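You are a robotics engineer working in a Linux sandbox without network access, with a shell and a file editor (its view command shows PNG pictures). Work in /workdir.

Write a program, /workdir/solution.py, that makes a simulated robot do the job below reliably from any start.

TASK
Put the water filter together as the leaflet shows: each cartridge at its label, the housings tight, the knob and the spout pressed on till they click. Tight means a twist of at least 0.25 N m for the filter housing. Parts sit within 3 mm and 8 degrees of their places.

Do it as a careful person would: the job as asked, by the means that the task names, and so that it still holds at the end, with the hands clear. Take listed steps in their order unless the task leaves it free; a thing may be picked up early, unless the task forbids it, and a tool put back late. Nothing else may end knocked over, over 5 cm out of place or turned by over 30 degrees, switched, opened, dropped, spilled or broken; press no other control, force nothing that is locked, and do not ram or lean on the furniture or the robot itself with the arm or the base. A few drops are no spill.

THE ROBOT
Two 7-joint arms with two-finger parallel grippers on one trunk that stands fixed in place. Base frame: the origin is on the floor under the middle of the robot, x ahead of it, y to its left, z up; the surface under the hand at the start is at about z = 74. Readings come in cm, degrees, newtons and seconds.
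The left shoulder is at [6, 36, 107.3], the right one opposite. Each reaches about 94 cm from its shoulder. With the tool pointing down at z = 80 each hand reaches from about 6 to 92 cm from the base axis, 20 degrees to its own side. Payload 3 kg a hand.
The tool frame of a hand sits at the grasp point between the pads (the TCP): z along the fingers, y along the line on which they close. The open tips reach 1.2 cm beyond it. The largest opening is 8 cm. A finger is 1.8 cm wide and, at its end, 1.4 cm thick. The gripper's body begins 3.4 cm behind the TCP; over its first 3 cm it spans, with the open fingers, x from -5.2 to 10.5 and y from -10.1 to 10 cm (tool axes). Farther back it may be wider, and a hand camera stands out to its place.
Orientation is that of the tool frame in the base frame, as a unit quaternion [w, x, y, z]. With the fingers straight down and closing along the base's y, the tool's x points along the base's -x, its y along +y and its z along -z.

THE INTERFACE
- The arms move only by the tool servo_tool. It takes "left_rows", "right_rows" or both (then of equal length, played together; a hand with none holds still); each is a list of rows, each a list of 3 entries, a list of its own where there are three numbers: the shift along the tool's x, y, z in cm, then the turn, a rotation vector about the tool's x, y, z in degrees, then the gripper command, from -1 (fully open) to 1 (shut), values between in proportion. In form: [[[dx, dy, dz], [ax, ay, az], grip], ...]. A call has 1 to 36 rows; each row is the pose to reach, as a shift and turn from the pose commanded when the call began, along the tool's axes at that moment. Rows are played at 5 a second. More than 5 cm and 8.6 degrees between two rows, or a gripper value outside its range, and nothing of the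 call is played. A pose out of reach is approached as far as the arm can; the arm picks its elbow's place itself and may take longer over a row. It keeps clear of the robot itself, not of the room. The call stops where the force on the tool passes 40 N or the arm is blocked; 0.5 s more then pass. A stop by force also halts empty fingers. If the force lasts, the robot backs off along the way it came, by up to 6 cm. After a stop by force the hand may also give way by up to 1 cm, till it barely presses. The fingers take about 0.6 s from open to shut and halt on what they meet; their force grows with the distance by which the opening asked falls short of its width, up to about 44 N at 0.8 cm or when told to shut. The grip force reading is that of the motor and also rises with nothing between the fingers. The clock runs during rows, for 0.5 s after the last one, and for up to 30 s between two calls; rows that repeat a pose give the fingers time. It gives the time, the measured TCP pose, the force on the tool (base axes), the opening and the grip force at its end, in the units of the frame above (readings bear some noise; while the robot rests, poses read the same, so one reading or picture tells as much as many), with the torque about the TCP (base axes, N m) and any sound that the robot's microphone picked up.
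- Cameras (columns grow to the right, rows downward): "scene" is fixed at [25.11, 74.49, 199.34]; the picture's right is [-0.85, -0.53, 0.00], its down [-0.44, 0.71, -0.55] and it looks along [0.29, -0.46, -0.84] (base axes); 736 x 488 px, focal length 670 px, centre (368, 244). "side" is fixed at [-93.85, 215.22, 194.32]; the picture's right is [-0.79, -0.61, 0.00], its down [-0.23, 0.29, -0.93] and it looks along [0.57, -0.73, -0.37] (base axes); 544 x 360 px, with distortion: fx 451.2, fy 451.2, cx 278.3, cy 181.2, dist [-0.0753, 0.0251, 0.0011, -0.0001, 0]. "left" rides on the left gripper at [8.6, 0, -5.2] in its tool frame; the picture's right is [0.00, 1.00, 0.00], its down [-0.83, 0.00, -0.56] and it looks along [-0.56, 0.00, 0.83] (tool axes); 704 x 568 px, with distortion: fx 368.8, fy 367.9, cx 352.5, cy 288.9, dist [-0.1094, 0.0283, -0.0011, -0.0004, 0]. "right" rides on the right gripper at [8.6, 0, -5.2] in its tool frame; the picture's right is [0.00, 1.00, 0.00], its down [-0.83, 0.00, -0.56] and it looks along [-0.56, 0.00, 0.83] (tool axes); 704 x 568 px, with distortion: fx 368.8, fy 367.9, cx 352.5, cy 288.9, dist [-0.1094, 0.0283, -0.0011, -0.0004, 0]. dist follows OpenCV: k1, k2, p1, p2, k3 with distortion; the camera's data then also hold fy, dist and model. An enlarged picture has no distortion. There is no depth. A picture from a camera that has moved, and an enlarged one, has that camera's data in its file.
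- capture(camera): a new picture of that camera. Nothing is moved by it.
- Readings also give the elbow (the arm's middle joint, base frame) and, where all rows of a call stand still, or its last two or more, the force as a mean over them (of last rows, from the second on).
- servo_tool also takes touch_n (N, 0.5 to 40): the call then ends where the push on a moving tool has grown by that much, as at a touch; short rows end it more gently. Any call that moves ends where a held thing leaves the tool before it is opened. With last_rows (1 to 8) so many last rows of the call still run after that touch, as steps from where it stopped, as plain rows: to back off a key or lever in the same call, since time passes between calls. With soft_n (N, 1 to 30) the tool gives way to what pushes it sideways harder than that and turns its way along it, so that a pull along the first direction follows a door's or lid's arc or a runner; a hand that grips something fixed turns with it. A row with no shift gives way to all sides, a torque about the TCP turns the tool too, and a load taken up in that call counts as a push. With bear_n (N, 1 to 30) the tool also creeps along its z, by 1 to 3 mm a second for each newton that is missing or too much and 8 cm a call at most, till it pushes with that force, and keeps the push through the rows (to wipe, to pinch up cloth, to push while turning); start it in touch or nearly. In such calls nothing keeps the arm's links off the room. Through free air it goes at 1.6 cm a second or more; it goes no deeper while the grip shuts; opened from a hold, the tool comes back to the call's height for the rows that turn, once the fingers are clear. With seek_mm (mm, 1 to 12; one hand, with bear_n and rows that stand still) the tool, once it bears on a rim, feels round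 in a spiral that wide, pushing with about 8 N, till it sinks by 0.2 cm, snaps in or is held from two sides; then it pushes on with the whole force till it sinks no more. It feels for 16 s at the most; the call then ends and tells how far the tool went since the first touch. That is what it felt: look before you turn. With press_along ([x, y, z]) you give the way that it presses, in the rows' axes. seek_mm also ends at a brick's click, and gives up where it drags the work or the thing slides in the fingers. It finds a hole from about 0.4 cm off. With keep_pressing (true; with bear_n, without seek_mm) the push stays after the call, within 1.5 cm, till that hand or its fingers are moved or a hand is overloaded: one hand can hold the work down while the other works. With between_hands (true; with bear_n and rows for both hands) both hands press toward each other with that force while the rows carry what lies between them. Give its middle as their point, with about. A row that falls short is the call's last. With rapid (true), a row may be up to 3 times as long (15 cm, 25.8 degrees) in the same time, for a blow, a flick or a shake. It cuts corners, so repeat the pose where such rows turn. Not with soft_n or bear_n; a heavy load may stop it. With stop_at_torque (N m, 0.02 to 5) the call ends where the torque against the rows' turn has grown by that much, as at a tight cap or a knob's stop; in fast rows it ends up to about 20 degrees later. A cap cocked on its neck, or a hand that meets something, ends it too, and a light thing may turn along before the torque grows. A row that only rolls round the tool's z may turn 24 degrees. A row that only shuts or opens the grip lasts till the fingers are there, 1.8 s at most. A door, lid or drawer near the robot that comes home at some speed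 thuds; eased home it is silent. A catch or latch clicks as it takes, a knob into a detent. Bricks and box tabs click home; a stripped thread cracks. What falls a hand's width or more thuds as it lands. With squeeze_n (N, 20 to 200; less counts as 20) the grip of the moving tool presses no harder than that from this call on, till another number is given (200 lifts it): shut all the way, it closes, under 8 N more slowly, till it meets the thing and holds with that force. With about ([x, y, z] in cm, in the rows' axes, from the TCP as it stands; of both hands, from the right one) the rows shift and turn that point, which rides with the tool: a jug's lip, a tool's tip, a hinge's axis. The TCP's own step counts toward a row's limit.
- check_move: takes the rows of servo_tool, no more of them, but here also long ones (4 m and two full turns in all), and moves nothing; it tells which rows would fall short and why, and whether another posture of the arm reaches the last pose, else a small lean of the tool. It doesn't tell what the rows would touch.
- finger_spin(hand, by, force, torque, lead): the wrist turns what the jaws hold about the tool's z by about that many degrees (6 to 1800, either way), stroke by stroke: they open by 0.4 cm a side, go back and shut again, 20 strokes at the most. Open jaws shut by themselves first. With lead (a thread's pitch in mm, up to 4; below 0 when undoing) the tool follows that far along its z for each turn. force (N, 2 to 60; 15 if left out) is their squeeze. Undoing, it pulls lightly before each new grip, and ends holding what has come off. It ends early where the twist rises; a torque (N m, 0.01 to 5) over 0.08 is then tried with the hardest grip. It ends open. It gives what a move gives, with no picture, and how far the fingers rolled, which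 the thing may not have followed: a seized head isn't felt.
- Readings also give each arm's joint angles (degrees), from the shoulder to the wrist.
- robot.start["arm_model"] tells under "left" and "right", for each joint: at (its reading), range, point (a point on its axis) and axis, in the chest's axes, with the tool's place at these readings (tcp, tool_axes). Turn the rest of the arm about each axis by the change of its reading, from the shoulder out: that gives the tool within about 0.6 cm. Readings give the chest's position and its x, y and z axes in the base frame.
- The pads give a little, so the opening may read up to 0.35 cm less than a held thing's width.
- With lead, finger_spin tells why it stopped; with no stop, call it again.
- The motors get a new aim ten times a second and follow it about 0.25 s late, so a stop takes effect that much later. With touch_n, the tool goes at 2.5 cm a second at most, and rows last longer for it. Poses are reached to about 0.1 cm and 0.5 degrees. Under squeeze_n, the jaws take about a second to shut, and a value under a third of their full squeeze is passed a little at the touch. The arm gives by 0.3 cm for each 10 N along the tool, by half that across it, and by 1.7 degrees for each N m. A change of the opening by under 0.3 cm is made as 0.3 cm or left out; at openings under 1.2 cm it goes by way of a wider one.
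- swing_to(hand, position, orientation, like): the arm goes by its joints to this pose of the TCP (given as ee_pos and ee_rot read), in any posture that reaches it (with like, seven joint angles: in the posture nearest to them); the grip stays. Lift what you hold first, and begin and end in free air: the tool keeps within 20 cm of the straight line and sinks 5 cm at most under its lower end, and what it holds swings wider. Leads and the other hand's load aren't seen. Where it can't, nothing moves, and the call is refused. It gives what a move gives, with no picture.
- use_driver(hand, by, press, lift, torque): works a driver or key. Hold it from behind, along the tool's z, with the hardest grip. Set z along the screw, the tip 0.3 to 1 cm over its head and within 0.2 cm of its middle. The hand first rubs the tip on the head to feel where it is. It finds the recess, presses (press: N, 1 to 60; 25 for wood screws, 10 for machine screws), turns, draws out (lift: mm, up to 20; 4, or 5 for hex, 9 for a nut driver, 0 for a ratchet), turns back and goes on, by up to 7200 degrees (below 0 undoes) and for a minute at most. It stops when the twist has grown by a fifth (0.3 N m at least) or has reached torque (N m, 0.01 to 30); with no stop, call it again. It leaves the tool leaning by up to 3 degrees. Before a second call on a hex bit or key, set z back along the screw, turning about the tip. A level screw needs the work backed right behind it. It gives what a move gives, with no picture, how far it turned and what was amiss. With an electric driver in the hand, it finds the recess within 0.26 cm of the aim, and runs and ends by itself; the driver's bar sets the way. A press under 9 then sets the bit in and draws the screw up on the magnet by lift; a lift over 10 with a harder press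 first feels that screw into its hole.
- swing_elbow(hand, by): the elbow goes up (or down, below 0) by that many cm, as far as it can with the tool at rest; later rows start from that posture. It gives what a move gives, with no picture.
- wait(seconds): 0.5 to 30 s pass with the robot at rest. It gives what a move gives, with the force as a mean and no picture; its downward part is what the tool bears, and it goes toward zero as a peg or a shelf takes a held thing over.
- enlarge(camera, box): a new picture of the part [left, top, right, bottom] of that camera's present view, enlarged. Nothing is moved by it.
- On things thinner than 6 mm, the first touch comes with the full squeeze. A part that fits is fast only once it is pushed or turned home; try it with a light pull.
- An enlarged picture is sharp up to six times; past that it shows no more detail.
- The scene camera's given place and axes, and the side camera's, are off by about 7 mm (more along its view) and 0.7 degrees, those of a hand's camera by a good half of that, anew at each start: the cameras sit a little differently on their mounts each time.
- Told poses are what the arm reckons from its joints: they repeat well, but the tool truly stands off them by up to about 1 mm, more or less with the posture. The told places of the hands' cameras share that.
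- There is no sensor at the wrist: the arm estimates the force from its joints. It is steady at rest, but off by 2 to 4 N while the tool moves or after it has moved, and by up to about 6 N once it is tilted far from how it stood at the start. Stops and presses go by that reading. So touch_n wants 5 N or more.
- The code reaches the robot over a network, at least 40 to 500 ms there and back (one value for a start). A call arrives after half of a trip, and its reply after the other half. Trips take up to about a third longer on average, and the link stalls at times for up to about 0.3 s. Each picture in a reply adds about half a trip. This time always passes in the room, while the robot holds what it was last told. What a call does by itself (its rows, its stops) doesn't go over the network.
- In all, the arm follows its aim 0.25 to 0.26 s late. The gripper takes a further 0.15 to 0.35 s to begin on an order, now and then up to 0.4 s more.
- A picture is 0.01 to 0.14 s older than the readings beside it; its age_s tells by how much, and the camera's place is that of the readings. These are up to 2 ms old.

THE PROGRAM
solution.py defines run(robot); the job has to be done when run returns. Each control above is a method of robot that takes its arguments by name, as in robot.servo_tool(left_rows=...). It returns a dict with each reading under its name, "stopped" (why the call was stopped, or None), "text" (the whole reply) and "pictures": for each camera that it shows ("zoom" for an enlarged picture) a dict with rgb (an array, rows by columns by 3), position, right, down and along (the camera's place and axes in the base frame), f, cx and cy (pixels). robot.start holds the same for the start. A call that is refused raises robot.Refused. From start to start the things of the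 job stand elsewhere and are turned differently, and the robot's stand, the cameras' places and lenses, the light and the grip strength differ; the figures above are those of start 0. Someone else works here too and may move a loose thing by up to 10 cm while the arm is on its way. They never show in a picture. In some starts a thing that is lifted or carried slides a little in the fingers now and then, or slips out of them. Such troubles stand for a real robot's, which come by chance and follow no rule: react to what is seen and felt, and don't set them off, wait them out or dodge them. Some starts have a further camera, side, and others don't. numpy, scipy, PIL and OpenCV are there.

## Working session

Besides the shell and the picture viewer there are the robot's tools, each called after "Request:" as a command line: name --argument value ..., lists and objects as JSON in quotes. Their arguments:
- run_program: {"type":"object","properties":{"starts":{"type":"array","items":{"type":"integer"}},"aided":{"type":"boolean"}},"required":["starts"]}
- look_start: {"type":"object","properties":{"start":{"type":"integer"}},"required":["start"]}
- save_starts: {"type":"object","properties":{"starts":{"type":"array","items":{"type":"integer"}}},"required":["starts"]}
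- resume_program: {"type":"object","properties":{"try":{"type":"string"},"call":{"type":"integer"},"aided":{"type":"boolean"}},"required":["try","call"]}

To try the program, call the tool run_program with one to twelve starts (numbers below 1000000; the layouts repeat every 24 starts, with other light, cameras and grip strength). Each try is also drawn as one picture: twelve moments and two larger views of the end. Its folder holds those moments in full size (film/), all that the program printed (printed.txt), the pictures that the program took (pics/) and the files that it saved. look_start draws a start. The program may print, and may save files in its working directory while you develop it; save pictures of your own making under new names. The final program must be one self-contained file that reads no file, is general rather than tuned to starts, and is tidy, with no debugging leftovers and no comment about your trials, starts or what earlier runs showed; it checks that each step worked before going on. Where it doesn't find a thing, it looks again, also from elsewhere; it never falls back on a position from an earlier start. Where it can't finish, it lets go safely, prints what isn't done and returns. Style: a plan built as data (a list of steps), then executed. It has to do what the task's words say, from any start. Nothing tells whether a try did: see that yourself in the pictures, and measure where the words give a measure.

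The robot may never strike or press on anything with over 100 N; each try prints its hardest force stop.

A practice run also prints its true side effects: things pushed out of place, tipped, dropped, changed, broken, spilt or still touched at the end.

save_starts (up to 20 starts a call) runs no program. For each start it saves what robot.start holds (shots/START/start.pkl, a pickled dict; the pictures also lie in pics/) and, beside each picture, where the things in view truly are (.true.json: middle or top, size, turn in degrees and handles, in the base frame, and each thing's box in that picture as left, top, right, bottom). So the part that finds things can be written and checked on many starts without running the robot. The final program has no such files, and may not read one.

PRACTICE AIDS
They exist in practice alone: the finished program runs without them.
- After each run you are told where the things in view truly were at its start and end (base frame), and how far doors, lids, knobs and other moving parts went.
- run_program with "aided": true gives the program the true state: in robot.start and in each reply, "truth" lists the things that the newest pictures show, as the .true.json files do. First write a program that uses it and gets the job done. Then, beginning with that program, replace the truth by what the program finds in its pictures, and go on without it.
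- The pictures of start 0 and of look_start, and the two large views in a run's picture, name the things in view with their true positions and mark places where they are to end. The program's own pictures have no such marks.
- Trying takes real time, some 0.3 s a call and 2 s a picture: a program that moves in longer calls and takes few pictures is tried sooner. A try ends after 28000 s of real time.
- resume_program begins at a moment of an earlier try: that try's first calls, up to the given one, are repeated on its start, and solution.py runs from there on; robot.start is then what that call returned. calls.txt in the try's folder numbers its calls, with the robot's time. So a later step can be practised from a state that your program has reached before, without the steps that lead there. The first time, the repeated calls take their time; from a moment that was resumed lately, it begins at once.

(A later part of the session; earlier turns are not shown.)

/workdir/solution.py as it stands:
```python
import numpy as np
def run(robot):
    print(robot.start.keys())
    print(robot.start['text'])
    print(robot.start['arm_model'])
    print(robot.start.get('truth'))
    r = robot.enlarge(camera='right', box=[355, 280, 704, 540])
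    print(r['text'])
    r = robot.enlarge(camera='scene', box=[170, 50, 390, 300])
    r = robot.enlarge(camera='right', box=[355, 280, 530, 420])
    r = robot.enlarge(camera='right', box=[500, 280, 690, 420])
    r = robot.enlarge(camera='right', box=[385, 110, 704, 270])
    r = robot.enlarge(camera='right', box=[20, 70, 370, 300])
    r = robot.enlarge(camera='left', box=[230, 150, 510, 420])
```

View /workdir/runs/002_start0/pics/001_zoom.png

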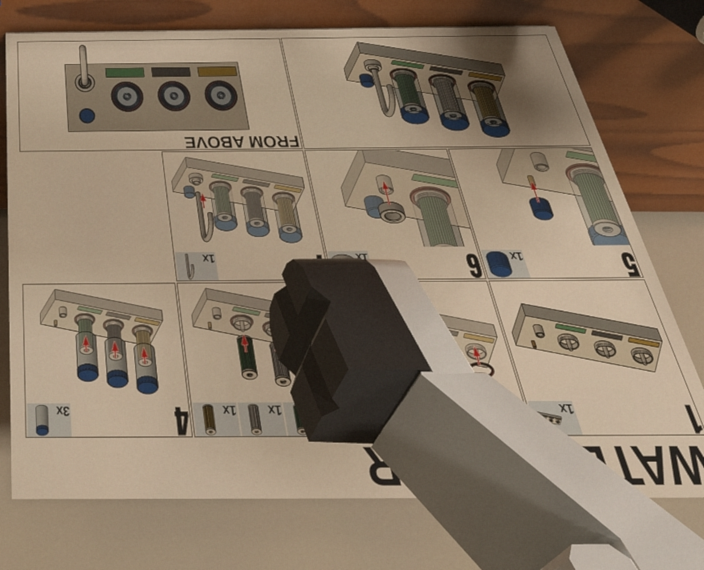

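View /workdir/runs/002_start0/pics/002_zoom.png

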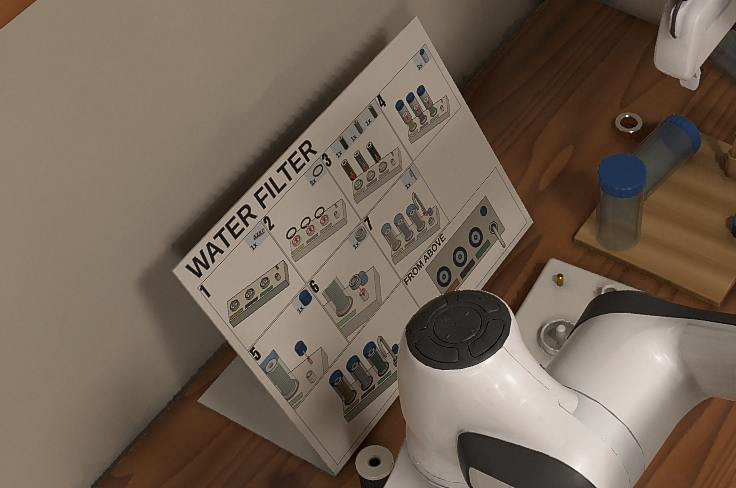

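View /workdir/runs/002_start0/pics/005_zoom.png

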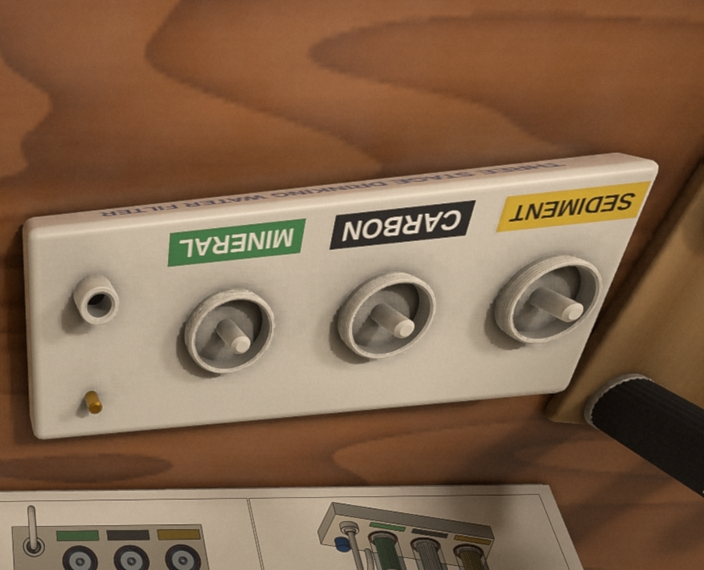

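View /workdir/runs/002_start0/pics/006_zoom.png

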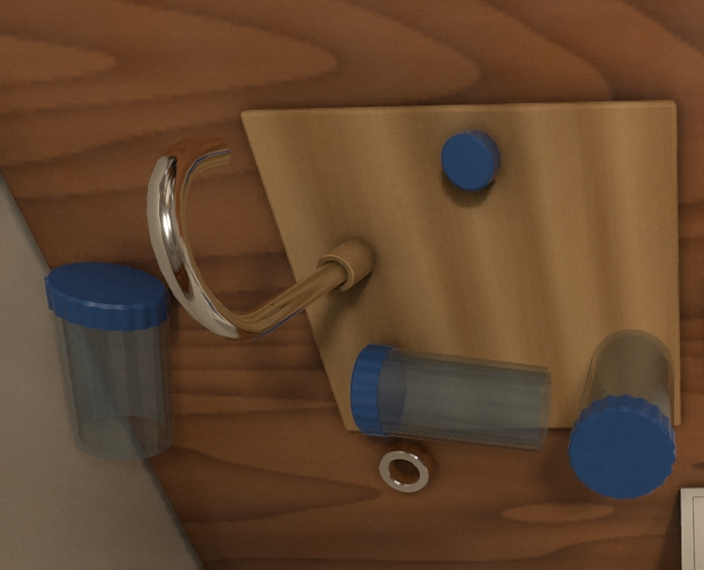

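View /workdir/runs/002_start0/pics/007_zoom.png

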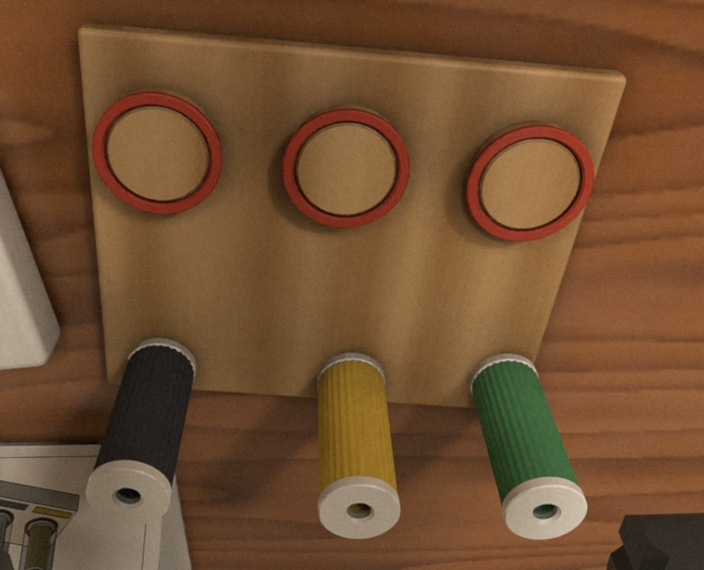

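```bash
cd /workdir; cat > /tmp/a.py <<'EOF'
import json,glob,pickle
from PIL import Image
for s in range(12):
    d=pickle.load(open(f'shots/{s}/start.pkl','rb'))
    print('==',s,d['left_ee_pos'],d['right_ee_pos'],d['chest position'],list(d['pictures']), d['left_ee_rot'], d['right_ee_rot'])
    seen={}
    for f in glob.glob(f'shots/{s}/pics/*.true.json'):
        t=json.load(open(f))
        t=t if isinstance(t,list) else t.get('things',t)
        for o in t:
            seen[(o['name'],tuple(o['centre']))]=o
    for k in sorted(seen):
        o=seen[k]; print('   ',o['name'],o['centre'],o['size'],o['yaw'],o['tilt'],o['foot_top_z'])
EOF
python3 /tmp/a.py; cat shots/1/pics/000_left.true.json | head -c 1500
```

```text
== 0 [56.19, 35.02, 102.54] [62.17, -16.49, 112.42] [0.0, -0.0, 107.29] ['scene', 'right', 'left', 'side'] [0.0, 0.0, 1.0, 0.0] [0.0, -0.001, 1.0, 0.0]
    carbon cartridge [74.8, 26.6, 79.9] [3.8, 3.8, 9.5] -159.0 0 [75.2, 84.7]
    cartridge board [67.5, 36.1, 75.2] [24.0, 20.0, 2.4] -95.0 0 [74.0, 76.4]
    filter base [68.6, 4.6, 77.1] [32.0, 13.0, 6.3] -84.0 0 [74.0, 80.3]
    filter housing [71.5, -52.4, 76.9] [5.8, 5.8, 11.3] 101.0 89 [73.9, 79.9]
    filter housing [72.4, -19.3, 80.8] [5.8, 5.8, 11.3] -89.0 0 [75.2, 86.5]
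    filter housing [73.3, -30.5, 78.1] [5.8, 5.8, 11.3] 82.0 89 [75.1, 81.0]
    flow knob [59.6, -27.7, 76.3] [2.8, 2.8, 2.2] 2.0 0 [75.2, 77.4]
    housing board [67.1, -28.2, 76.3] [24.0, 20.0, 4.7] -89.0 0 [74.0, 78.7]
    housing seal [61.8, 28.1, 76.3] [5.8, 5.8, 0.4] -95.0 0 [76.1, 76.5]
    housing seal [62.5, 36.5, 76.3] [5.8, 5.8, 0.4] -95.0 0 [76.1, 76.5]
    housing seal [63.3, 45.0, 76.3] [5.8, 5.8, 0.4] -95.0 0 [76.1, 76.5]
    mineral cartridge [75.9, 45.8, 79.9] [3.8, 3.8, 9.5] -137.0 0 [75.2, 84.7]
    sediment cartridge [75.8, 37.2, 79.9] [3.8, 3.8, 9.5] -57.0 0 [75.2, 84.7]
    spout collar [80.6, -36.5, 74.7] [3.6, 3.6, 1.4] -17.0 0 [74.0, 75.4]
    swivel spout [61.5, -35.9, 83.2] [1.2, 8.4, 16.2] -89.0 1 [75.1, 91.4]
== 1 [58.99, 22.18, 104.81] [52.27, -20.97, 107.8] [-0.0, 0.0, 107.31] ['scene', 'right', 'left', 'side'] [0.0, 0.0, 1.0, 0.0] [0.001, 0.0, 1.0, 0.0]
    carbon cartridge [86.2, 18.5, 79.9] [3.8, 3.8, 9.5] -153.0 0 [75.2, 84.7]
    cartridge board [78.1, 30.0, 75.2] [24.0, 20.0, 2.4] -97.0 0 [74.0, 76.4]
    filter base [74.2, -1.0, 77.1] [32.0, 13.0, 6.3] -86.0 0 [74.0, 80.3]
    filter housing [75.0, -25.1, 78.0] [5.8, 5.8, 11.3] 179.0 89 [74.5, 81.5]
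    filter housing [77.7, -47.6, 77.7] [5.8, 5.8, 11.3] -158.0 80 [73.6, 81.8]
    filter housing [92.2, -35.7, 76.9] [5.8, 5.8, 11.3] -31.0 89 [73.3, 80.4]
    flow knob [68.4, -24.1, 76.3] [2.8, 2.8, 2.2] 27.0 0 [75.2, 77.4]
    housing board [75.5, -33.6, 76.3] [24.0, 20.0, 4.7] -99.0 0 [74.0, 78.7]
    housing seal [72.1, 22.2, 76.3] [5.8, 5.8, 0.4] -97.0 0 [76.1, 76.5]
    housing seal [73.1, 30.6, 76.3] [5.8, 5.8, 0.4] -97.0 0 [76.1, 76.5]
    housing seal [74.1, 39.1, 76.3] [5.8, 5.8, 0.4] -97.0 0 [76.1, 76.5]
    mineral cartridge [80.8, 32.8, 79.9] [3.8, 3.8, 9.5] 2.0 0 [75.2, 84.7]
    sediment cartridge [86.4, 27.8, 79.9] [3.8, 3.8, 9.5] 14.0 0 [75.2, 84.7]
    spout collar [65.3, -29.2, 75.5] [3.6, 3.6, 1.4] 66.0 34 [73.7, 77.4]
    swivel spout [68.5, -40.1, 83.2] [1.2, 8.4, 16.2] -99.0 1 [75.1, 91.4]
== 2 [54.77, 16.91, 104.18] [52.32, -29.78, 103.86] [-0.01, 0.01, 107.29] ['scene', 'right', 'left', 'side'] [0.0, -0.001, 1.0, 0.0] [0.0, 0.0, 1.0, 0.0]
    carbon cartridge [83.5, 18.8, 75.9] [3.8, 3.8, 9.5] 90.0 90 [73.6, 78.1]
    cartridge board [67.4, 20.0, 75.2] [24.0, 20.0, 2.4] -90.0 0 [74.0, 76.4]
    filter base [67.9, -11.0, 77.1] [32.0, 13.0, 6.3] -81.0 0 [74.0, 80.3]
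    filter housing [73.6, -44.3, 80.8] [5.8, 5.8, 11.3] -91.0 0 [75.2, 86.5]
    filter housing [73.7, -35.5, 80.8] [5.8, 5.8, 11.3] -91.0 0 [75.2, 86.5]
    filter housing [83.0, -49.5, 77.5] [5.8, 5.8, 11.3] 0.0 96 [74.0, 81.0]
    flow knob [55.1, -33.4, 75.1] [2.8, 2.8, 2.2] 23.0 0 [74.0, 76.2]
    housing board [68.1, -44.2, 76.3] [24.0, 20.0, 4.7] -91.0 0 [74.0, 78.7]
    housing seal [62.4, 11.5, 76.3] [5.8, 5.8, 0.4] -90.0 0 [76.1, 76.5]
    housing seal [62.4, 20.0, 76.3] [5.8, 5.8, 0.4] -90.0 0 [76.1, 76.5]
    housing seal [62.4, 28.5, 76.3] [5.8, 5.8, 0.4] -90.0 0 [76.1, 76.5]
    mineral cartridge [67.8, 35.7, 78.7] [3.8, 3.8, 9.5] -54.0 0 [74.0, 83.5]
    sediment cartridge [80.9, 25.1, 78.7] [3.8, 3.8, 9.5] 147.0 0 [74.0, 83.5]
    spout collar [74.4, -55.7, 75.9] [3.6, 3.6, 1.4] -26.0 0 [75.2, 76.6]
    swivel spout [62.1, -51.6, 83.2] [1.2, 8.4, 16.2] -91.0 1 [75.1, 91.4]
== 3 [49.44, 22.79, 110.5] [58.47, -19.62, 107.34] [-0.0, -0.01, 107.29] ['scene', 'right', 'left', 'side'] [0.0, 0.0, 1.0, 0.0] [-0.001, 0.001, 1.0, 0.0]
    carbon cartridge [66.9, 26.0, 79.9] [3.8, 3.8, 9.5] -1.0 0 [75.2, 84.7]
    cartridge board [65.0, 31.3, 75.2] [24.0, 20.0, 2.4] -96.0 0 [74.0, 76.4]
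    filter base [65.7, 0.0, 77.1] [32.0, 13.0, 6.3] -90.0 0 [74.0, 80.3]
    filter housing [73.9, -23.8, 77.9] [5.8, 5.8, 11.3] -168.0 90 [74.5, 81.4]
    filter housing [74.0, -50.8, 76.9] [5.8, 5.8, 11.3] 14.0 89 [73.9, 79.8]
    filter housing [82.0, -38.8, 77.4] [5.8, 5.8, 11.3] -61.0 97 [73.4, 81.5]
    flow knob [63.1, -22.9, 76.3] [2.8, 2.8, 2.2] -117.0 0 [75.2, 77.4]
    housing board [67.4, -33.0, 76.3] [24.0, 20.0, 4.7] -90.0 0 [74.0, 78.7]
    housing seal [59.1, 23.4, 76.3] [5.8, 5.8, 0.4] -96.0 0 [76.1, 76.5]
    housing seal [60.0, 31.8, 76.3] [5.8, 5.8, 0.4] -96.0 0 [76.1, 76.5]
    housing seal [61.0, 40.3, 76.3] [5.8, 5.8, 0.4] -96.0 0 [76.1, 76.5]
    mineral cartridge [69.5, 40.1, 79.9] [3.8, 3.8, 9.5] 70.0 0 [75.2, 84.7]
    sediment cartridge [80.2, 33.3, 78.7] [3.8, 3.8, 9.5] 113.0 0 [74.0, 83.5]
    spout collar [54.2, -6.5, 74.7] [3.6, 3.6, 1.4] 49.0 0 [74.0, 75.4]
    swivel spout [61.6, -40.5, 83.2] [1.2, 8.4, 16.2] -90.0 1 [75.1, 91.4]
    water filter leaflet [90.3, -2.8, 87.3] [42.0, 19.3, 26.5] -90.0 0 [74.0, 100.5]
== 4 [64.05, 24.3, 110.8] [51.55, -25.7, 102.57] [-0.01, -0.0, 107.31] ['scene', 'right', 'left', 'side'] [0.0, 0.0, 1.0, 0.0] [0.0, -0.001, 1.0, 0.0]
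    carbon cartridge [82.6, 21.8, 75.9] [3.8, 3.8, 9.5] 88.0 90 [73.9, 77.9]
    cartridge board [67.4, 30.0, 75.2] [24.0, 20.0, 2.4] -90.0 0 [74.0, 76.4]
    filter base [66.6, -1.2, 77.1] [32.0, 13.0, 6.3] -85.0 0 [74.0, 80.3]
    filter housing [69.1, -23.9, 78.1] [5.8, 5.8, 11.3] 16.0 89 [75.1, 81.0]
    filter housing [73.6, -32.3, 80.8] [5.8, 5.8, 11.3] -88.0 0 [75.2, 86.5]
    filter housing [75.2, -40.2, 78.0] [5.8, 5.8, 11.3] -4.0 89 [75.1, 81.0]
    flow knob [55.4, -24.2, 75.1] [2.8, 2.8, 2.2] -2.0 0 [74.0, 76.2]
    housing board [68.1, -32.4, 76.3] [24.0, 20.0, 4.7] -88.0 0 [74.0, 78.7]
    housing seal [62.4, 21.5, 76.3] [5.8, 5.8, 0.4] -90.0 0 [76.1, 76.5]
    housing seal [62.4, 30.0, 76.3] [5.8, 5.8, 0.4] -90.0 0 [76.1, 76.5]
    housing seal [62.4, 38.5, 76.3] [5.8, 5.8, 0.4] -90.0 0 [76.1, 76.5]
    mineral cartridge [81.6, 30.1, 78.7] [3.8, 3.8, 9.5] -140.0 0 [74.0, 83.5]
    sediment cartridge [70.6, 25.5, 79.9] [3.8, 3.8, 9.5] 79.0 0 [75.2, 84.7]
    spout collar [52.5, -39.3, 74.7] [3.6, 3.6, 1.4] 9.0 0 [74.0, 75.4]
    swivel spout [62.5, -40.0, 83.2] [1.2, 8.4, 16.2] -88.0 1 [75.1, 91.4]
== 5 [61.36, 19.24, 103.35] [47.3, -26.38, 110.82] [0.02, 0.01, 107.3] ['scene', 'right', 'left', 'side'] [0.0, 0.0, 1.0, 0.0] [0.0, 0.0, 1.0, 0.0]
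    carbon cartridge [75.6, 13.2, 79.9] [3.8, 3.8, 9.5] 69.0 0 [75.2, 84.7]
    cartridge board [67.3, 22.9, 75.2] [24.0, 20.0, 2.4] -85.0 0 [74.0, 76.4]
    filter base [64.7, -11.1, 77.1] [32.0, 13.0, 6.3] -88.0 0 [74.0, 80.3]
    filter housing [72.9, -34.2, 80.8] [5.8, 5.8, 11.3] -90.0 0 [75.2, 86.5]
    filter housing [80.6, -48.1, 77.5] [5.8, 5.8, 11.3] 66.0 97 [72.8, 82.3]
    filter housing [82.2, -38.9, 76.8] [5.8, 5.8, 11.3] 15.0 89 [73.3, 80.3]
    flow knob [63.5, -28.5, 75.4] [2.8, 2.8, 2.2] 2.0 90 [73.7, 77.0]
    housing board [67.4, -43.0, 76.3] [24.0, 20.0, 4.7] -90.0 0 [74.0, 78.7]
    housing seal [61.6, 31.0, 76.3] [5.8, 5.8, 0.4] -85.0 0 [76.1, 76.5]
    housing seal [62.3, 22.5, 76.3] [5.8, 5.8, 0.4] -85.0 0 [76.1, 76.5]
    housing seal [63.0, 14.0, 76.3] [5.8, 5.8, 0.4] -85.0 0 [76.1, 76.5]
    mineral cartridge [70.3, 41.9, 75.9] [3.8, 3.8, 9.5] -176.0 90 [73.6, 78.1]
    sediment cartridge [82.1, 20.1, 78.7] [3.8, 3.8, 9.5] -163.0 0 [74.0, 83.5]
    spout collar [54.5, -35.9, 74.7] [3.6, 3.6, 1.4] 39.0 0 [74.0, 75.4]
    swivel spout [61.6, -50.5, 83.2] [1.2, 8.4, 16.2] -90.0 1 [75.1, 91.4]
== 6 [56.79, 18.25, 106.21] [64.33, -25.78, 102.62] [0.01, -0.01, 107.3] ['scene', 'right', 'left', 'side'] [0.0, 0.0, 1.0, 0.0] [-0.001, -0.001, 1.0, -0.001]
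    carbon cartridge [73.9, 22.2, 79.9] [3.8, 3.8, 9.5] -130.0 0 [75.2, 84.7]
    cartridge board [66.6, 32.2, 75.2] [24.0, 20.0, 2.4] -97.0 0 [74.0, 76.4]
    filter base [68.0, 0.0, 77.1] [32.0, 13.0, 6.3] -94.0 0 [74.0, 80.3]
    filter housing [68.9, -49.1, 76.9] [5.8, 5.8, 11.3] 178.0 89 [73.9, 79.8]
    filter housing [73.4, -24.9, 80.8] [5.8, 5.8, 11.3] -88.0 0 [75.2, 86.5]
    filter housing [73.7, -33.7, 80.8] [5.8, 5.8, 11.3] -88.0 0 [75.2, 86.5]
    flow knob [54.5, -24.3, 75.1] [2.8, 2.8, 2.2] -83.0 0 [74.0, 76.2]
    housing board [68.2, -33.9, 76.3] [24.0, 20.0, 4.7] -88.0 0 [74.0, 78.7]
    housing seal [60.6, 24.4, 76.3] [5.8, 5.8, 0.4] -97.0 0 [76.1, 76.5]
    housing seal [61.6, 32.8, 76.3] [5.8, 5.8, 0.4] -97.0 0 [76.1, 76.5]
    housing seal [62.7, 41.3, 76.3] [5.8, 5.8, 0.4] -97.0 0 [76.1, 76.5]
    mineral cartridge [77.3, 48.7, 75.9] [3.8, 3.8, 9.5] 173.0 90 [73.6, 78.1]
    sediment cartridge [70.0, 34.1, 79.9] [3.8, 3.8, 9.5] -176.0 0 [75.2, 84.7]
    spout collar [56.3, -17.8, 74.7] [3.6, 3.6, 1.4] -22.0 0 [74.0, 75.4]
    swivel spout [62.6, -41.6, 83.2] [1.2, 8.4, 16.2] -88.0 1 [75.1, 91.4]
    water filter leaflet [90.8, -1.8, 87.3] [42.0, 19.3, 26.5] -91.0 0 [74.0, 100.5]
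== 7 [55.62, 19.42, 108.3] [50.02, -22.46, 109.96] [0.01, 0.0, 107.3] ['scene', 'right', 'left', 'side'] [0.001, -0.001, 1.0, 0.0] [0.0, 0.001, 1.0, 0.0]
    carbon cartridge [81.3, 23.5, 78.7] [3.8, 3.8, 9.5] 2.0 0 [74.0, 83.5]
    cartridge board [66.7, 29.5, 75.2] [24.0, 20.0, 2.4] -90.0 0 [74.0, 76.4]
    filter base [68.6, -0.6, 77.1] [32.0, 13.0, 6.3] -85.0 0 [74.0, 80.3]
    filter housing [71.7, -34.5, 78.1] [5.8, 5.8, 11.3] -128.0 89 [74.8, 81.3]
    filter housing [74.8, -24.0, 78.0] [5.8, 5.8, 11.3] 124.0 89 [74.4, 81.7]
    filter housing [80.3, -41.8, 77.6] [5.8, 5.8, 11.3] 76.0 98 [73.4, 81.7]
    flow knob [60.8, -23.5, 76.3] [2.8, 2.8, 2.2] -172.0 0 [75.2, 77.4]
    housing board [67.4, -33.0, 76.3] [24.0, 20.0, 4.7] -90.0 0 [74.0, 78.7]
    housing seal [61.6, 38.0, 76.3] [5.8, 5.8, 0.4] -90.0 0 [76.1, 76.5]
    housing seal [61.7, 21.0, 76.3] [5.8, 5.8, 0.4] -90.0 0 [76.1, 76.5]
    housing seal [61.7, 29.5, 76.3] [5.8, 5.8, 0.4] -90.0 0 [76.1, 76.5]
    mineral cartridge [74.3, 49.8, 75.9] [3.8, 3.8, 9.5] 179.0 90 [73.5, 78.3]
    sediment cartridge [82.8, 34.1, 78.7] [3.8, 3.8, 9.5] 51.0 0 [74.0, 83.5]
    spout collar [55.1, -24.6, 74.7] [3.6, 3.6, 1.4] 139.0 0 [74.0, 75.4]
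    swivel spout [61.6, -40.5, 83.2] [1.2, 8.4, 16.2] -90.0 1 [75.1, 91.4]
== 8 [56.38, 23.13, 111.55] [53.95, -19.72, 108.17] [0.0, 0.0, 107.3] ['scene', 'right', 'left', 'side'] [0.0, 0.0, 1.0, 0.0] [0.001, 0.0, 1.0, 0.001]
    carbon cartridge [73.7, 28.1, 79.9] [3.8, 3.8, 9.5] 125.0 0 [75.2, 84.7]
    cartridge board [67.4, 35.0, 75.2] [24.0, 20.0, 2.4] -90.0 0 [74.0, 76.4]
    filter base [65.1, 4.7, 77.1] [32.0, 13.0, 6.3] -96.0 0 [74.0, 80.3]
    filter housing [72.9, -28.0, 80.8] [5.8, 5.8, 11.3] -90.0 0 [75.2, 86.5]
    filter housing [75.5, -19.3, 78.0] [5.8, 5.8, 11.3] 148.0 90 [75.1, 80.9]
    filter housing [81.5, -40.9, 76.9] [5.8, 5.8, 11.3] 69.0 89 [73.9, 79.8]
    flow knob [64.7, -22.2, 76.3] [2.8, 2.8, 2.2] -155.0 0 [75.2, 77.4]
    housing board [67.4, -28.0, 76.3] [24.0, 20.0, 4.7] -90.0 0 [74.0, 78.7]
    housing seal [62.4, 26.5, 76.3] [5.8, 5.8, 0.4] -90.0 0 [76.1, 76.5]
    housing seal [62.4, 35.0, 76.3] [5.8, 5.8, 0.4] -90.0 0 [76.1, 76.5]
    housing seal [62.4, 43.5, 76.3] [5.8, 5.8, 0.4] -90.0 0 [76.1, 76.5]
    mineral cartridge [81.3, 40.1, 78.7] [3.8, 3.8, 9.5] -64.0 0 [74.0, 83.5]
    sediment cartridge [74.9, 38.4, 79.9] [3.8, 3.8, 9.5] 106.0 0 [75.2, 84.7]
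    spout collar [52.6, -9.9, 74.7] [3.6, 3.6, 1.4] 1.0 0 [74.0, 75.4]
    swivel spout [61.6, -35.5, 83.2] [1.2, 8.4, 16.2] -90.0 1 [75.1, 91.4]
== 9 [60.65, 19.43, 112.58] [50.21, -30.84, 112.73] [-0.0, 0.0, 107.31] ['scene', 'right', 'left', 'side'] [0.001, -0.001, 1.0, 0.0] [0.0, 0.0, 1.0, 0.0]
    carbon cartridge [86.4, 22.3, 78.7] [3.8, 3.8, 9.5] -64.0 0 [74.0, 83.5]
    cartridge board [71.4, 25.1, 75.2] [24.0, 20.0, 2.4] -94.0 0 [74.0, 76.4]
    filter base [72.2, -6.0, 77.1] [32.0, 13.0, 6.3] -89.0 0 [74.0, 80.3]
    filter housing [75.9, -27.9, 78.1] [5.8, 5.8, 11.3] 19.0 89 [75.1, 81.0]
    filter housing [82.5, -47.4, 78.0] [5.8, 5.8, 11.3] 3.0 89 [75.0, 81.0]
    filter housing [87.2, -37.1, 76.9] [5.8, 5.8, 11.3] -110.0 89 [73.9, 79.8]
    flow knob [68.8, -29.3, 76.3] [2.8, 2.8, 2.2] 75.0 0 [75.2, 77.4]
    housing board [72.4, -38.0, 76.3] [24.0, 20.0, 4.7] -90.0 0 [74.0, 78.7]
    housing seal [65.8, 17.0, 76.3] [5.8, 5.8, 0.4] -94.0 0 [76.1, 76.5]
    housing seal [66.4, 25.4, 76.3] [5.8, 5.8, 0.4] -94.0 0 [76.1, 76.5]
    housing seal [66.9, 33.9, 76.3] [5.8, 5.8, 0.4] -94.0 0 [76.1, 76.5]
    mineral cartridge [79.2, 31.8, 79.9] [3.8, 3.8, 9.5] 144.0 0 [75.2, 84.7]
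    sediment cartridge [78.9, 23.6, 79.9] [3.8, 3.8, 9.5] 133.0 0 [75.2, 84.7]
    spout collar [61.8, -26.0, 75.4] [3.6, 3.6, 1.4] -82.0 26 [73.6, 77.2]
    swivel spout [66.6, -45.5, 83.2] [1.2, 8.4, 16.2] -90.0 1 [75.1, 91.4]
== 10 [64.38, 14.29, 111.86] [25.04, -60.16, 105.55] [0.01, -0.0, 107.28] ['scene', 'right', 'left', 'side'] [0.001, -0.001, 1.0, 0.0] [-0.001, 0.0, 1.0, 0.0]
    carbon cartridge [77.6, 14.3, 78.7] [3.8, 3.8, 9.5] 145.0 0 [74.0, 83.5]
    cartridge board [65.9, 21.3, 75.2] [24.0, 20.0, 2.4] -94.0 0 [74.0, 76.4]
    filter base [63.4, -11.7, 77.1] [32.0, 13.0, 6.3] -90.0 0 [74.0, 80.3]
    filter housing [72.3, -42.4, 80.8] [5.8, 5.8, 11.3] -90.0 0 [75.2, 86.5]
    filter housing [72.3, -33.6, 80.8] [5.8, 5.8, 11.3] -90.0 0 [75.2, 86.5]
    filter housing [80.7, -45.7, 77.5] [5.8, 5.8, 11.3] -41.0 97 [73.4, 81.6]
    flow knob [53.5, -31.5, 75.1] [2.8, 2.8, 2.2] 105.0 0 [74.0, 76.2]
    housing seal [60.3, 13.2, 76.3] [5.8, 5.8, 0.4] -94.0 0 [76.1, 76.5]
    housing seal [60.9, 21.7, 76.3] [5.8, 5.8, 0.4] -94.0 0 [76.1, 76.5]
    housing seal [61.5, 30.2, 76.3] [5.8, 5.8, 0.4] -94.0 0 [76.1, 76.5]
    mineral cartridge [82.4, 34.3, 75.9] [3.8, 3.8, 9.5] 108.0 90 [73.2, 78.5]
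    sediment cartridge [78.7, 25.3, 78.7] [3.8, 3.8, 9.5] 53.0 0 [74.0, 83.5]
    spout collar [71.7, -60.7, 74.7] [3.6, 3.6, 1.4] 57.0 0 [74.0, 75.4]
    swivel spout [61.0, -49.9, 83.2] [1.2, 8.4, 16.2] -90.0 1 [75.1, 91.4]
== 11 [52.43, 17.89, 104.43] [56.01, -21.5, 103.18] [0.01, 0.0, 107.3] ['scene', 'right', 'left', 'side'] [0.0, -0.001, 1.0, 0.0] [0.0, 0.0, 1.0, 0.0]
    carbon cartridge [75.0, 22.5, 79.9] [3.8, 3.8, 9.5] 47.0 0 [75.2, 84.7]
    cartridge board [66.7, 31.9, 75.2] [24.0, 20.0, 2.4] -89.0 0 [74.0, 76.4]
    filter base [69.2, -0.8, 77.1] [32.0, 13.0, 6.3] -85.0 0 [74.0, 80.3]
    filter housing [72.1, -49.5, 77.5] [5.8, 5.8, 11.3] -91.0 97 [74.0, 81.0]
    filter housing [73.3, -26.0, 78.1] [5.8, 5.8, 11.3] -82.0 89 [75.1, 81.0]
    filter housing [90.6, -32.6, 76.9] [5.8, 5.8, 11.3] -153.0 89 [72.8, 80.9]
    flow knob [57.6, -34.0, 76.3] [2.8, 2.8, 2.2] 20.0 0 [75.2, 77.4]
    housing board [67.4, -33.0, 76.3] [24.0, 20.0, 4.7] -90.0 0 [74.0, 78.7]
    housing seal [61.5, 40.3, 76.3] [5.8, 5.8, 0.4] -89.0 0 [76.1, 76.5]
    housing seal [61.7, 31.8, 76.3] [5.8, 5.8, 0.4] -89.0 0 [76.1, 76.5]
    housing seal [61.9, 23.3, 76.3] [5.8, 5.8, 0.4] -89.0 0 [76.1, 76.5]
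    mineral cartridge [69.1, 43.3, 79.9] [3.8, 3.8, 9.5] -5.0 0 [75.2, 84.7]
    sediment cartridge [83.7, 29.3, 75.9] [3.8, 3.8, 9.5] 87.0 90 [73.6, 78.1]
    spout collar [53.6, -17.4, 74.7] [3.6, 3.6, 1.4] 150.0 0 [74.0, 75.4]
    swivel spout [61.6, -40.5, 83.2] [1.2, 8.4, 16.2] -90.0 1 [75.1, 91.4]
    water filter leaflet [89.5, -3.4, 87.3] [42.0, 19.3, 26.5] -89.0 0 [74.0, 100.5]
{"time_s": 0.0, "things": [{"name": "filter base", "centre": [74.2, -1.0, 77.1], "size": [32.0, 13.0, 6.3], "yaw": -86.0, "tilt": 0, "foot_top_z": [74.0, 80.3], "box": [6, 231, 301, 350]}, {"name": "housing seal", "centre": [74.1, 39.1, 76.3], "size": [5.8, 5.8, 0.4], "yaw": -97.0, "tilt": 0, "foot_top_z": [76.1, 76.5], "box": [478, 276, 529, 318]}, {"name": "sediment cartridge", "centre": [86.4, 27.8, 79.9], "size": [3.8, 3.8, 9.5], "yaw": 14.0, "tilt": 0, "foot_top_z": [75.2, 84.7], "box": [383, 357, 422, 437]}, {"name": "housing seal", "centre": [73.1, 30.6, 76.3], "size": [5.8, 5.8, 0.4], "yaw": -97.0, "tilt": 0, "foot_top_z": [76.1, 76.5], "box": [406, 268, 458, 312]}, {"name": "carbon cartridge", "centre": [86.2, 18.5, 79.9], "size": [3.8, 3.8, 9.5], "yaw": -153.0, "tilt": 0, "foot_top_z": [75.2, 84.7], "box": [305, 356, 342, 436]}, {"name": "housing seal", "centre": [72.1, 22.2, 76.3], "size": [5.8, 5.8, 0.4], "yaw": -97.0, "tilt": 0, "foot_top_z": [76.1, 76.5], "box": [330, 259, 383, 304]}, {"name": "mineral cartridge", "centre": [80.8, 32.8, 79.9], "size": [3.8, 3.8, 9.5], "yaw": 2.0, "tilt": 0, "foot_top_z": [75.2, 84.7], "box": [424, 325, 476, 407]}, {"name": "spout collar", "centre": [65.3, -29.2, 75.5], "size": [3.6, 3.6, 1.4], "yaw": 66.0, "tilt": 34, "foot_top_z": [73.7, 77.4]}, {"name": "filter housing", "centre": [75.0, -25.1, 78.0], "size": [5.8, 5.8, 11.3], "yaw": 179.0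, "tilt": 89, "foot_top_z": [74.5, 81.5], "box": [-13, 282, 27, 331]}, {"name": "filter h
```

```bash
cd /workdir; mkdir -p v; cat > /tmp/m.py <<'EOF'
import sys
from PIL import Image
def montage(files,out,cols,w):
    ims=[Image.open(f).convert('RGB') for f in files]
    h=max(int(i.height*w/i.width) for i in ims)
    M=Image.new('RGB',(cols*w,((len(ims)+cols-1)//cols)*h))
    for k,i in enumerate(ims):
        M.paste(i.resize((w,int(i.height*w/i.width)),Image.LANCZOS),((k%cols)*w,(k//cols)*h))
    M.save(out)
if __name__=='__main__':
    montage(sys.argv[4:],sys.argv[1],int(sys.argv[2]),int(sys.argv[3]))
EOF
cp /tmp/m.py m.py; python3 m.py v/scenes.png 3 600 shots/{0,1,2,3,4,5,6,7,8,9,10,11}/pics/000_scene.png
```

```text
(no output)
```

View /workdir/v/scenes.png

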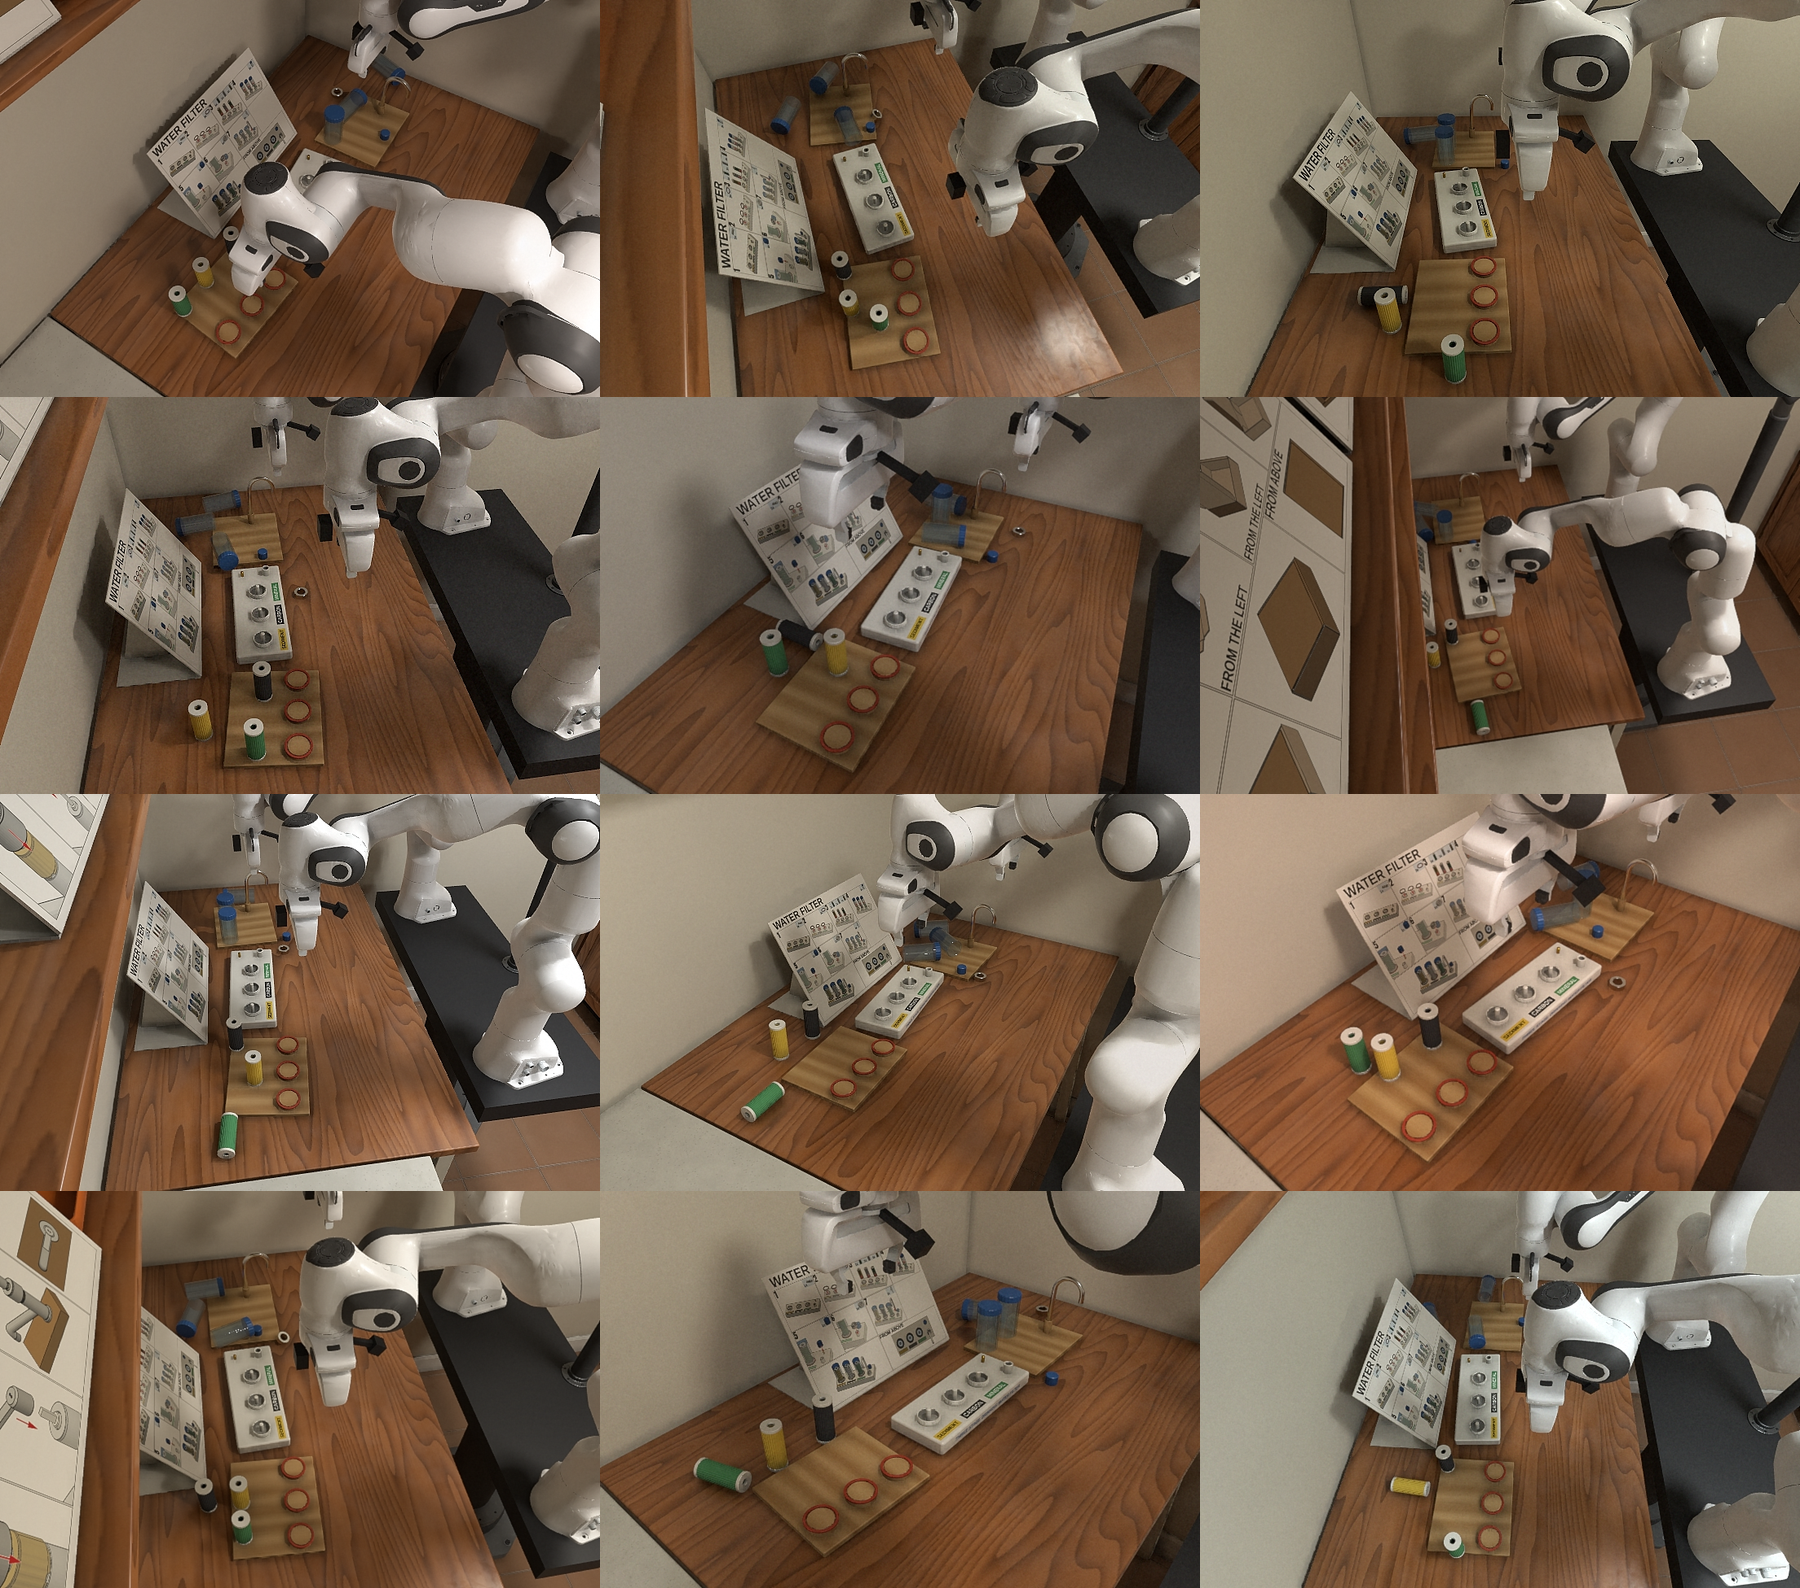

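```bash
cd /workdir; mkdir -p exp; cat > exp/head.py <<'EOF'
import numpy as np, time, pickle
from scipy.spatial.transform import Rotation as Rot
def quat_R(q): return Rot.from_quat([q[1],q[2],q[3],q[0]]).as_matrix()
def R_quat(R):
    q=Rot.from_matrix(R).as_quat(); return [float(q[3]),float(q[0]),float(q[1]),float(q[2])]
def rz(a): return Rot.from_euler('z',a,degrees=True).as_matrix()
def ry(a): return Rot.from_euler('y',a,degrees=True).as_matrix()
def rx(a): return Rot.from_euler('x',a,degrees=True).as_matrix()
DOWN=np.diag([-1.,1,-1])
CAMP=np.array([8.6,0,-5.2]); CAMA=np.array([-0.5616,0,0.8274])
class B:
    def __init__(s,robot):
        s.r=robot; s.last=robot.start; s.cmd={}; s.g={'left':-1,'right':-1}
        for h in ('left','right'): s.sync(h)
    def sync(s,h): s.cmd[h]=(np.array(s.last[h+'_ee_pos']),quat_R(s.last[h+'_ee_rot']))
    def pose(s,h): return np.array(s.last[h+'_ee_pos']),quat_R(s.last[h+'_ee_rot'])
    def show(s,h,tag=''):
        r=s.last; p,R=s.pose(h)
        print(tag,'t=%.1f'%r['clock'],p,'F',r[h+'_force'],'M',r[h+'_moment'],'w',r[h+'_gripper_width'],'gf',r[h+'_gripper_force'],'stop',r['stopped'],[l for l in r['text'].split('\n') if not l.startswith(('left_','right_','clock','chest'))],list(r.get('pictures',{})))
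    def move(s,h,p,R=None,g=None,step=4.,astep=8.,hold=0,tag='',**kw):
        p0,R0=s.cmd[h]; p=np.array(p,float); R=R0 if R is None else R
        if g is not None: s.g[h]=g
        d=R0.T@(p-p0); a=Rot.from_matrix(R0.T@R).as_rotvec(degrees=True)
        n=int(max(1,np.ceil(np.linalg.norm(d)/step),np.ceil(np.linalg.norm(a)/astep)))
        n=min(n,36-hold)
        rows=[[(d*k/n).tolist(),(a*k/n).tolist(),float(s.g[h])] for k in list(range(1,n+1))+[n]*hold]
        t=time.time()
        s.last=s.r.servo_tool(**{h+'_rows':rows},**kw)
        s.cmd[h]=(p,R)
        if s.last['stopped'] or kw.get('bear_n'): s.sync(h)
        s.show(h,tag+' real %.1f'%(time.time()-t))
        return s.last
    def look(s,h,target,dist,R):
        p=np.array(target)-R@(CAMP+dist*CAMA)
        return s.move(h,p,R,hold=1)
def grip_of(w): return float(np.clip(1-w/4.,-1,1))
def truth(r,name): return [t for t in r['truth'] if t['name']==name]
EOF
cat exp/head.py > solution.py; cat >> solution.py <<'EOF'
def run(robot):
    b=B(robot)
    b.move('left',[45,40,110],DOWN)
    b.move('right',[50,-5,112],DOWN)
    r=b.look('right',[87,-3,88],42,ry(-22)@DOWN)
    print(r['text'])
    t=time.time(); r=robot.capture(camera='right'); print(time.time()-t, r.keys(), {k:v for k,v in r['pictures']['right'].items() if k!='rgb'})
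    for box in ([150,100,550,423],[160,230,360,391],[340,230,540,391],[160,130,360,291],[340,130,540,291]):
        t=time.time(); r=robot.enlarge(camera='right',box=box); print(time.time()-t,{k:v for k,v in r['pictures']['zoom'].items() if k!='rgb'})
    print(robot.check_move(right_rows=[[[0,0,30],[0,0,0],-1],[[0,0,60],[0,0,0],-1]]))
EOF
```

```text
(no output)
```

Request:
run_program --starts '[3]'

```text
start 3: the program ran to its end; ended at 7 s after 10 calls; force stops 0; side effects: none; picture: runs/003_start3/film.png
truly, at the start (base frame, cm): filter base middle [65.7, 0.0, 77.1], turned -90.0 degrees; housing seal middle [61.0, 40.3, 76.3], turned -96.0 degrees; sediment cartridge middle [80.2, 33.3, 78.7], turned 113.0 degrees; housing seal middle [60.0, 31.8, 76.3], turned -96.0 degrees; carbon cartridge middle [66.9, 26.0, 79.9], turned -1.0 degrees; housing seal middle [59.1, 23.4, 76.3], turned -96.0 degrees; mineral cartridge middle [69.5, 40.1, 79.9], turned 70.0 degrees; spout collar middle [54.2, -6.5, 74.7], turned 49.0 degrees; filter housing middle [73.9, -23.8, 77.9], turned -168.0 degrees; filter housing middle [82.0, -38.8, 77.4], turned -61.0 degrees; filter housing middle [74.0, -50.8, 76.9], turned 14.0 degrees; flow knob middle [63.1, -22.9, 76.3], turned -117.0 degrees; swivel spout middle [61.6, -40.5, 83.2], turned -90.0 degrees; housing board middle [67.4, -33.0, 76.3], turned -90.0 degrees; cartridge board middle [65.0, 31.3, 75.2], turned -96.0 degrees; water filter leaflet middle [90.3, -2.8, 87.3], turned -90.0 degrees
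truly, at the end (base frame, cm): filter base middle [65.7, 0.0, 77.1], turned -90.0 degrees; housing seal middle [61.0, 40.3, 76.3], turned -96.0 degrees; sediment cartridge middle [80.2, 33.3, 78.7], turned 113.0 degrees; housing seal middle [60.0, 31.8, 76.3], turned -96.0 degrees; carbon cartridge middle [66.9, 26.0, 79.9], turned -1.0 degrees; housing seal middle [59.1, 23.4, 76.3], turned -96.0 degrees; mineral cartridge middle [69.5, 40.1, 79.9], turned 70.0 degrees; spout collar middle [54.2, -6.5, 74.7], turned 49.0 degrees; filter housing middle [73.9, -23.8, 77.9], turned -168.0 degrees; filter housing middle [82.0, -38.8, 77.4], turned -61.0 degrees; filter housing middle [74.0, -50.8, 76.9], turned 14.0 degrees; flow knob middle [63.1, -22.9, 76.3], turned -117.0 degrees; swivel spout middle [61.6, -40.5, 83.2], turned -90.0 degrees; water filter leaflet middle [90.3, -2.8, 87.3], turned -90.0 degrees; cartridge board middle [65.0, 31.3, 75.2], turned -96.0 degrees
[0.189, 0.001, 0.982, 0.001]
right_force: [-2.0, 1.4, -0.2]
right_moment: [-0.37, -0.38, -0.03]
right_gripper_width: 8.0
right_gripper_force: 0.1
right_joint angles: [20.9, 7.9, 12.1, 110.5, -18.9, 44.6, 44.4]
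right_elbow: [16.9, -30.01, 137.51]
right joints allow a turn about the tool's z of: [70.0, -250.0]
chest position: [-0.0, -0.01, 107.29]
chest axes: [[1.0, 0.0, 0.0], [0.0, 1.0, 0.0], [0.0, 0.0, 1.0]]
2.238431453704834 dict_keys(['stopped', 'text', 'taken', 'pictures']) {'position': array([ 51.94,  -2.95, 111.32]), 'right': array([0.0033, 1.    , 0.0034]), 'down': array([ 0.5568, -0.0047,  0.8306]), 'along': array([ 8.306e-01, -8.000e-04, -5.568e-01]), 'f': 368.8, 'cx': 352.5, 'cy': 288.9, 'fy': 367.9, 'dist': array([-0.1094,  0.0283, -0.0011, -0.0004,  0.    ]), 'model': 'radial', 'age_s': 0.024}
1.2161829471588135 {'position': array([ 51.94,  -2.95, 111.32]), 'right': array([0.0033, 1.    , 0.0035]), 'down': array([ 0.5566, -0.0048,  0.8308]), 'along': array([ 8.308e-01, -8.000e-04, -5.566e-01]), 'f': 612.6, 'cx': 356.2, 'cy': 333.9, 'age_s': 0.029}
1.2588634490966797 {'position': array([ 51.94,  -2.95, 111.33]), 'right': array([0.0033, 1.    , 0.0036]), 'down': array([ 0.5566, -0.0048,  0.8308]), 'along': array([ 8.308e-01, -8.000e-04, -5.566e-01]), 'f': 1251.3, 'cx': 678.2, 'cy': 207.2, 'age_s': 0.044}
1.1726760864257812 {'position': array([ 51.94,  -2.95, 111.33]), 'right': array([0.0034, 1.    , 0.0036]), 'down': array([ 0.5566, -0.0048,  0.8307]), 'along': array([ 8.308e-01, -8.000e-04, -5.566e-01]), 'f': 1251.8, 'cx': 42.6, 'cy': 207.2, 'age_s': 0.049}
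1.214752435684204 {'position': array([ 51.95,  -2.95, 111.33]), 'right': array([0.0034, 1.    , 0.0036]), 'down': array([ 0.5566, -0.0048,  0.8307]), 'along': array([ 8.308e-01, -8.000e-04, -5.566e-01]), 'f': 1239.3, 'cx': 678.1, 'cy': 561.3, 'age_s': 0.035}
1.1430771350860596 {'position': array([ 51.94,  -2.95, 111.33]), 'right': array([0.0033, 1.    , 0.0035]), 'down': array([ 0.5567, -0.0048,  0.8307]), 'along': array([ 8.307e-01, -8.000e-04, -5.567e-01]), 'f': 1240.4, 'cx': 42.5, 'cy': 561.4, 'age_s': 0.036}
{'stopped': None, 'text': 'right hand would fall short: row 2 (row 2: joint 2 at its end (1 is at the shoulder); short by 9.9 cm and 0.0 degrees; no clear posture reaches the last pose from here)', 'right hand would fall short': 'row 2 (row 2: joint 2 at its end (1 is at the shoulder); short by 9.9 cm and 0.0 degrees; no clear posture reaches the last pose from here)', 'pictures': {}}
```

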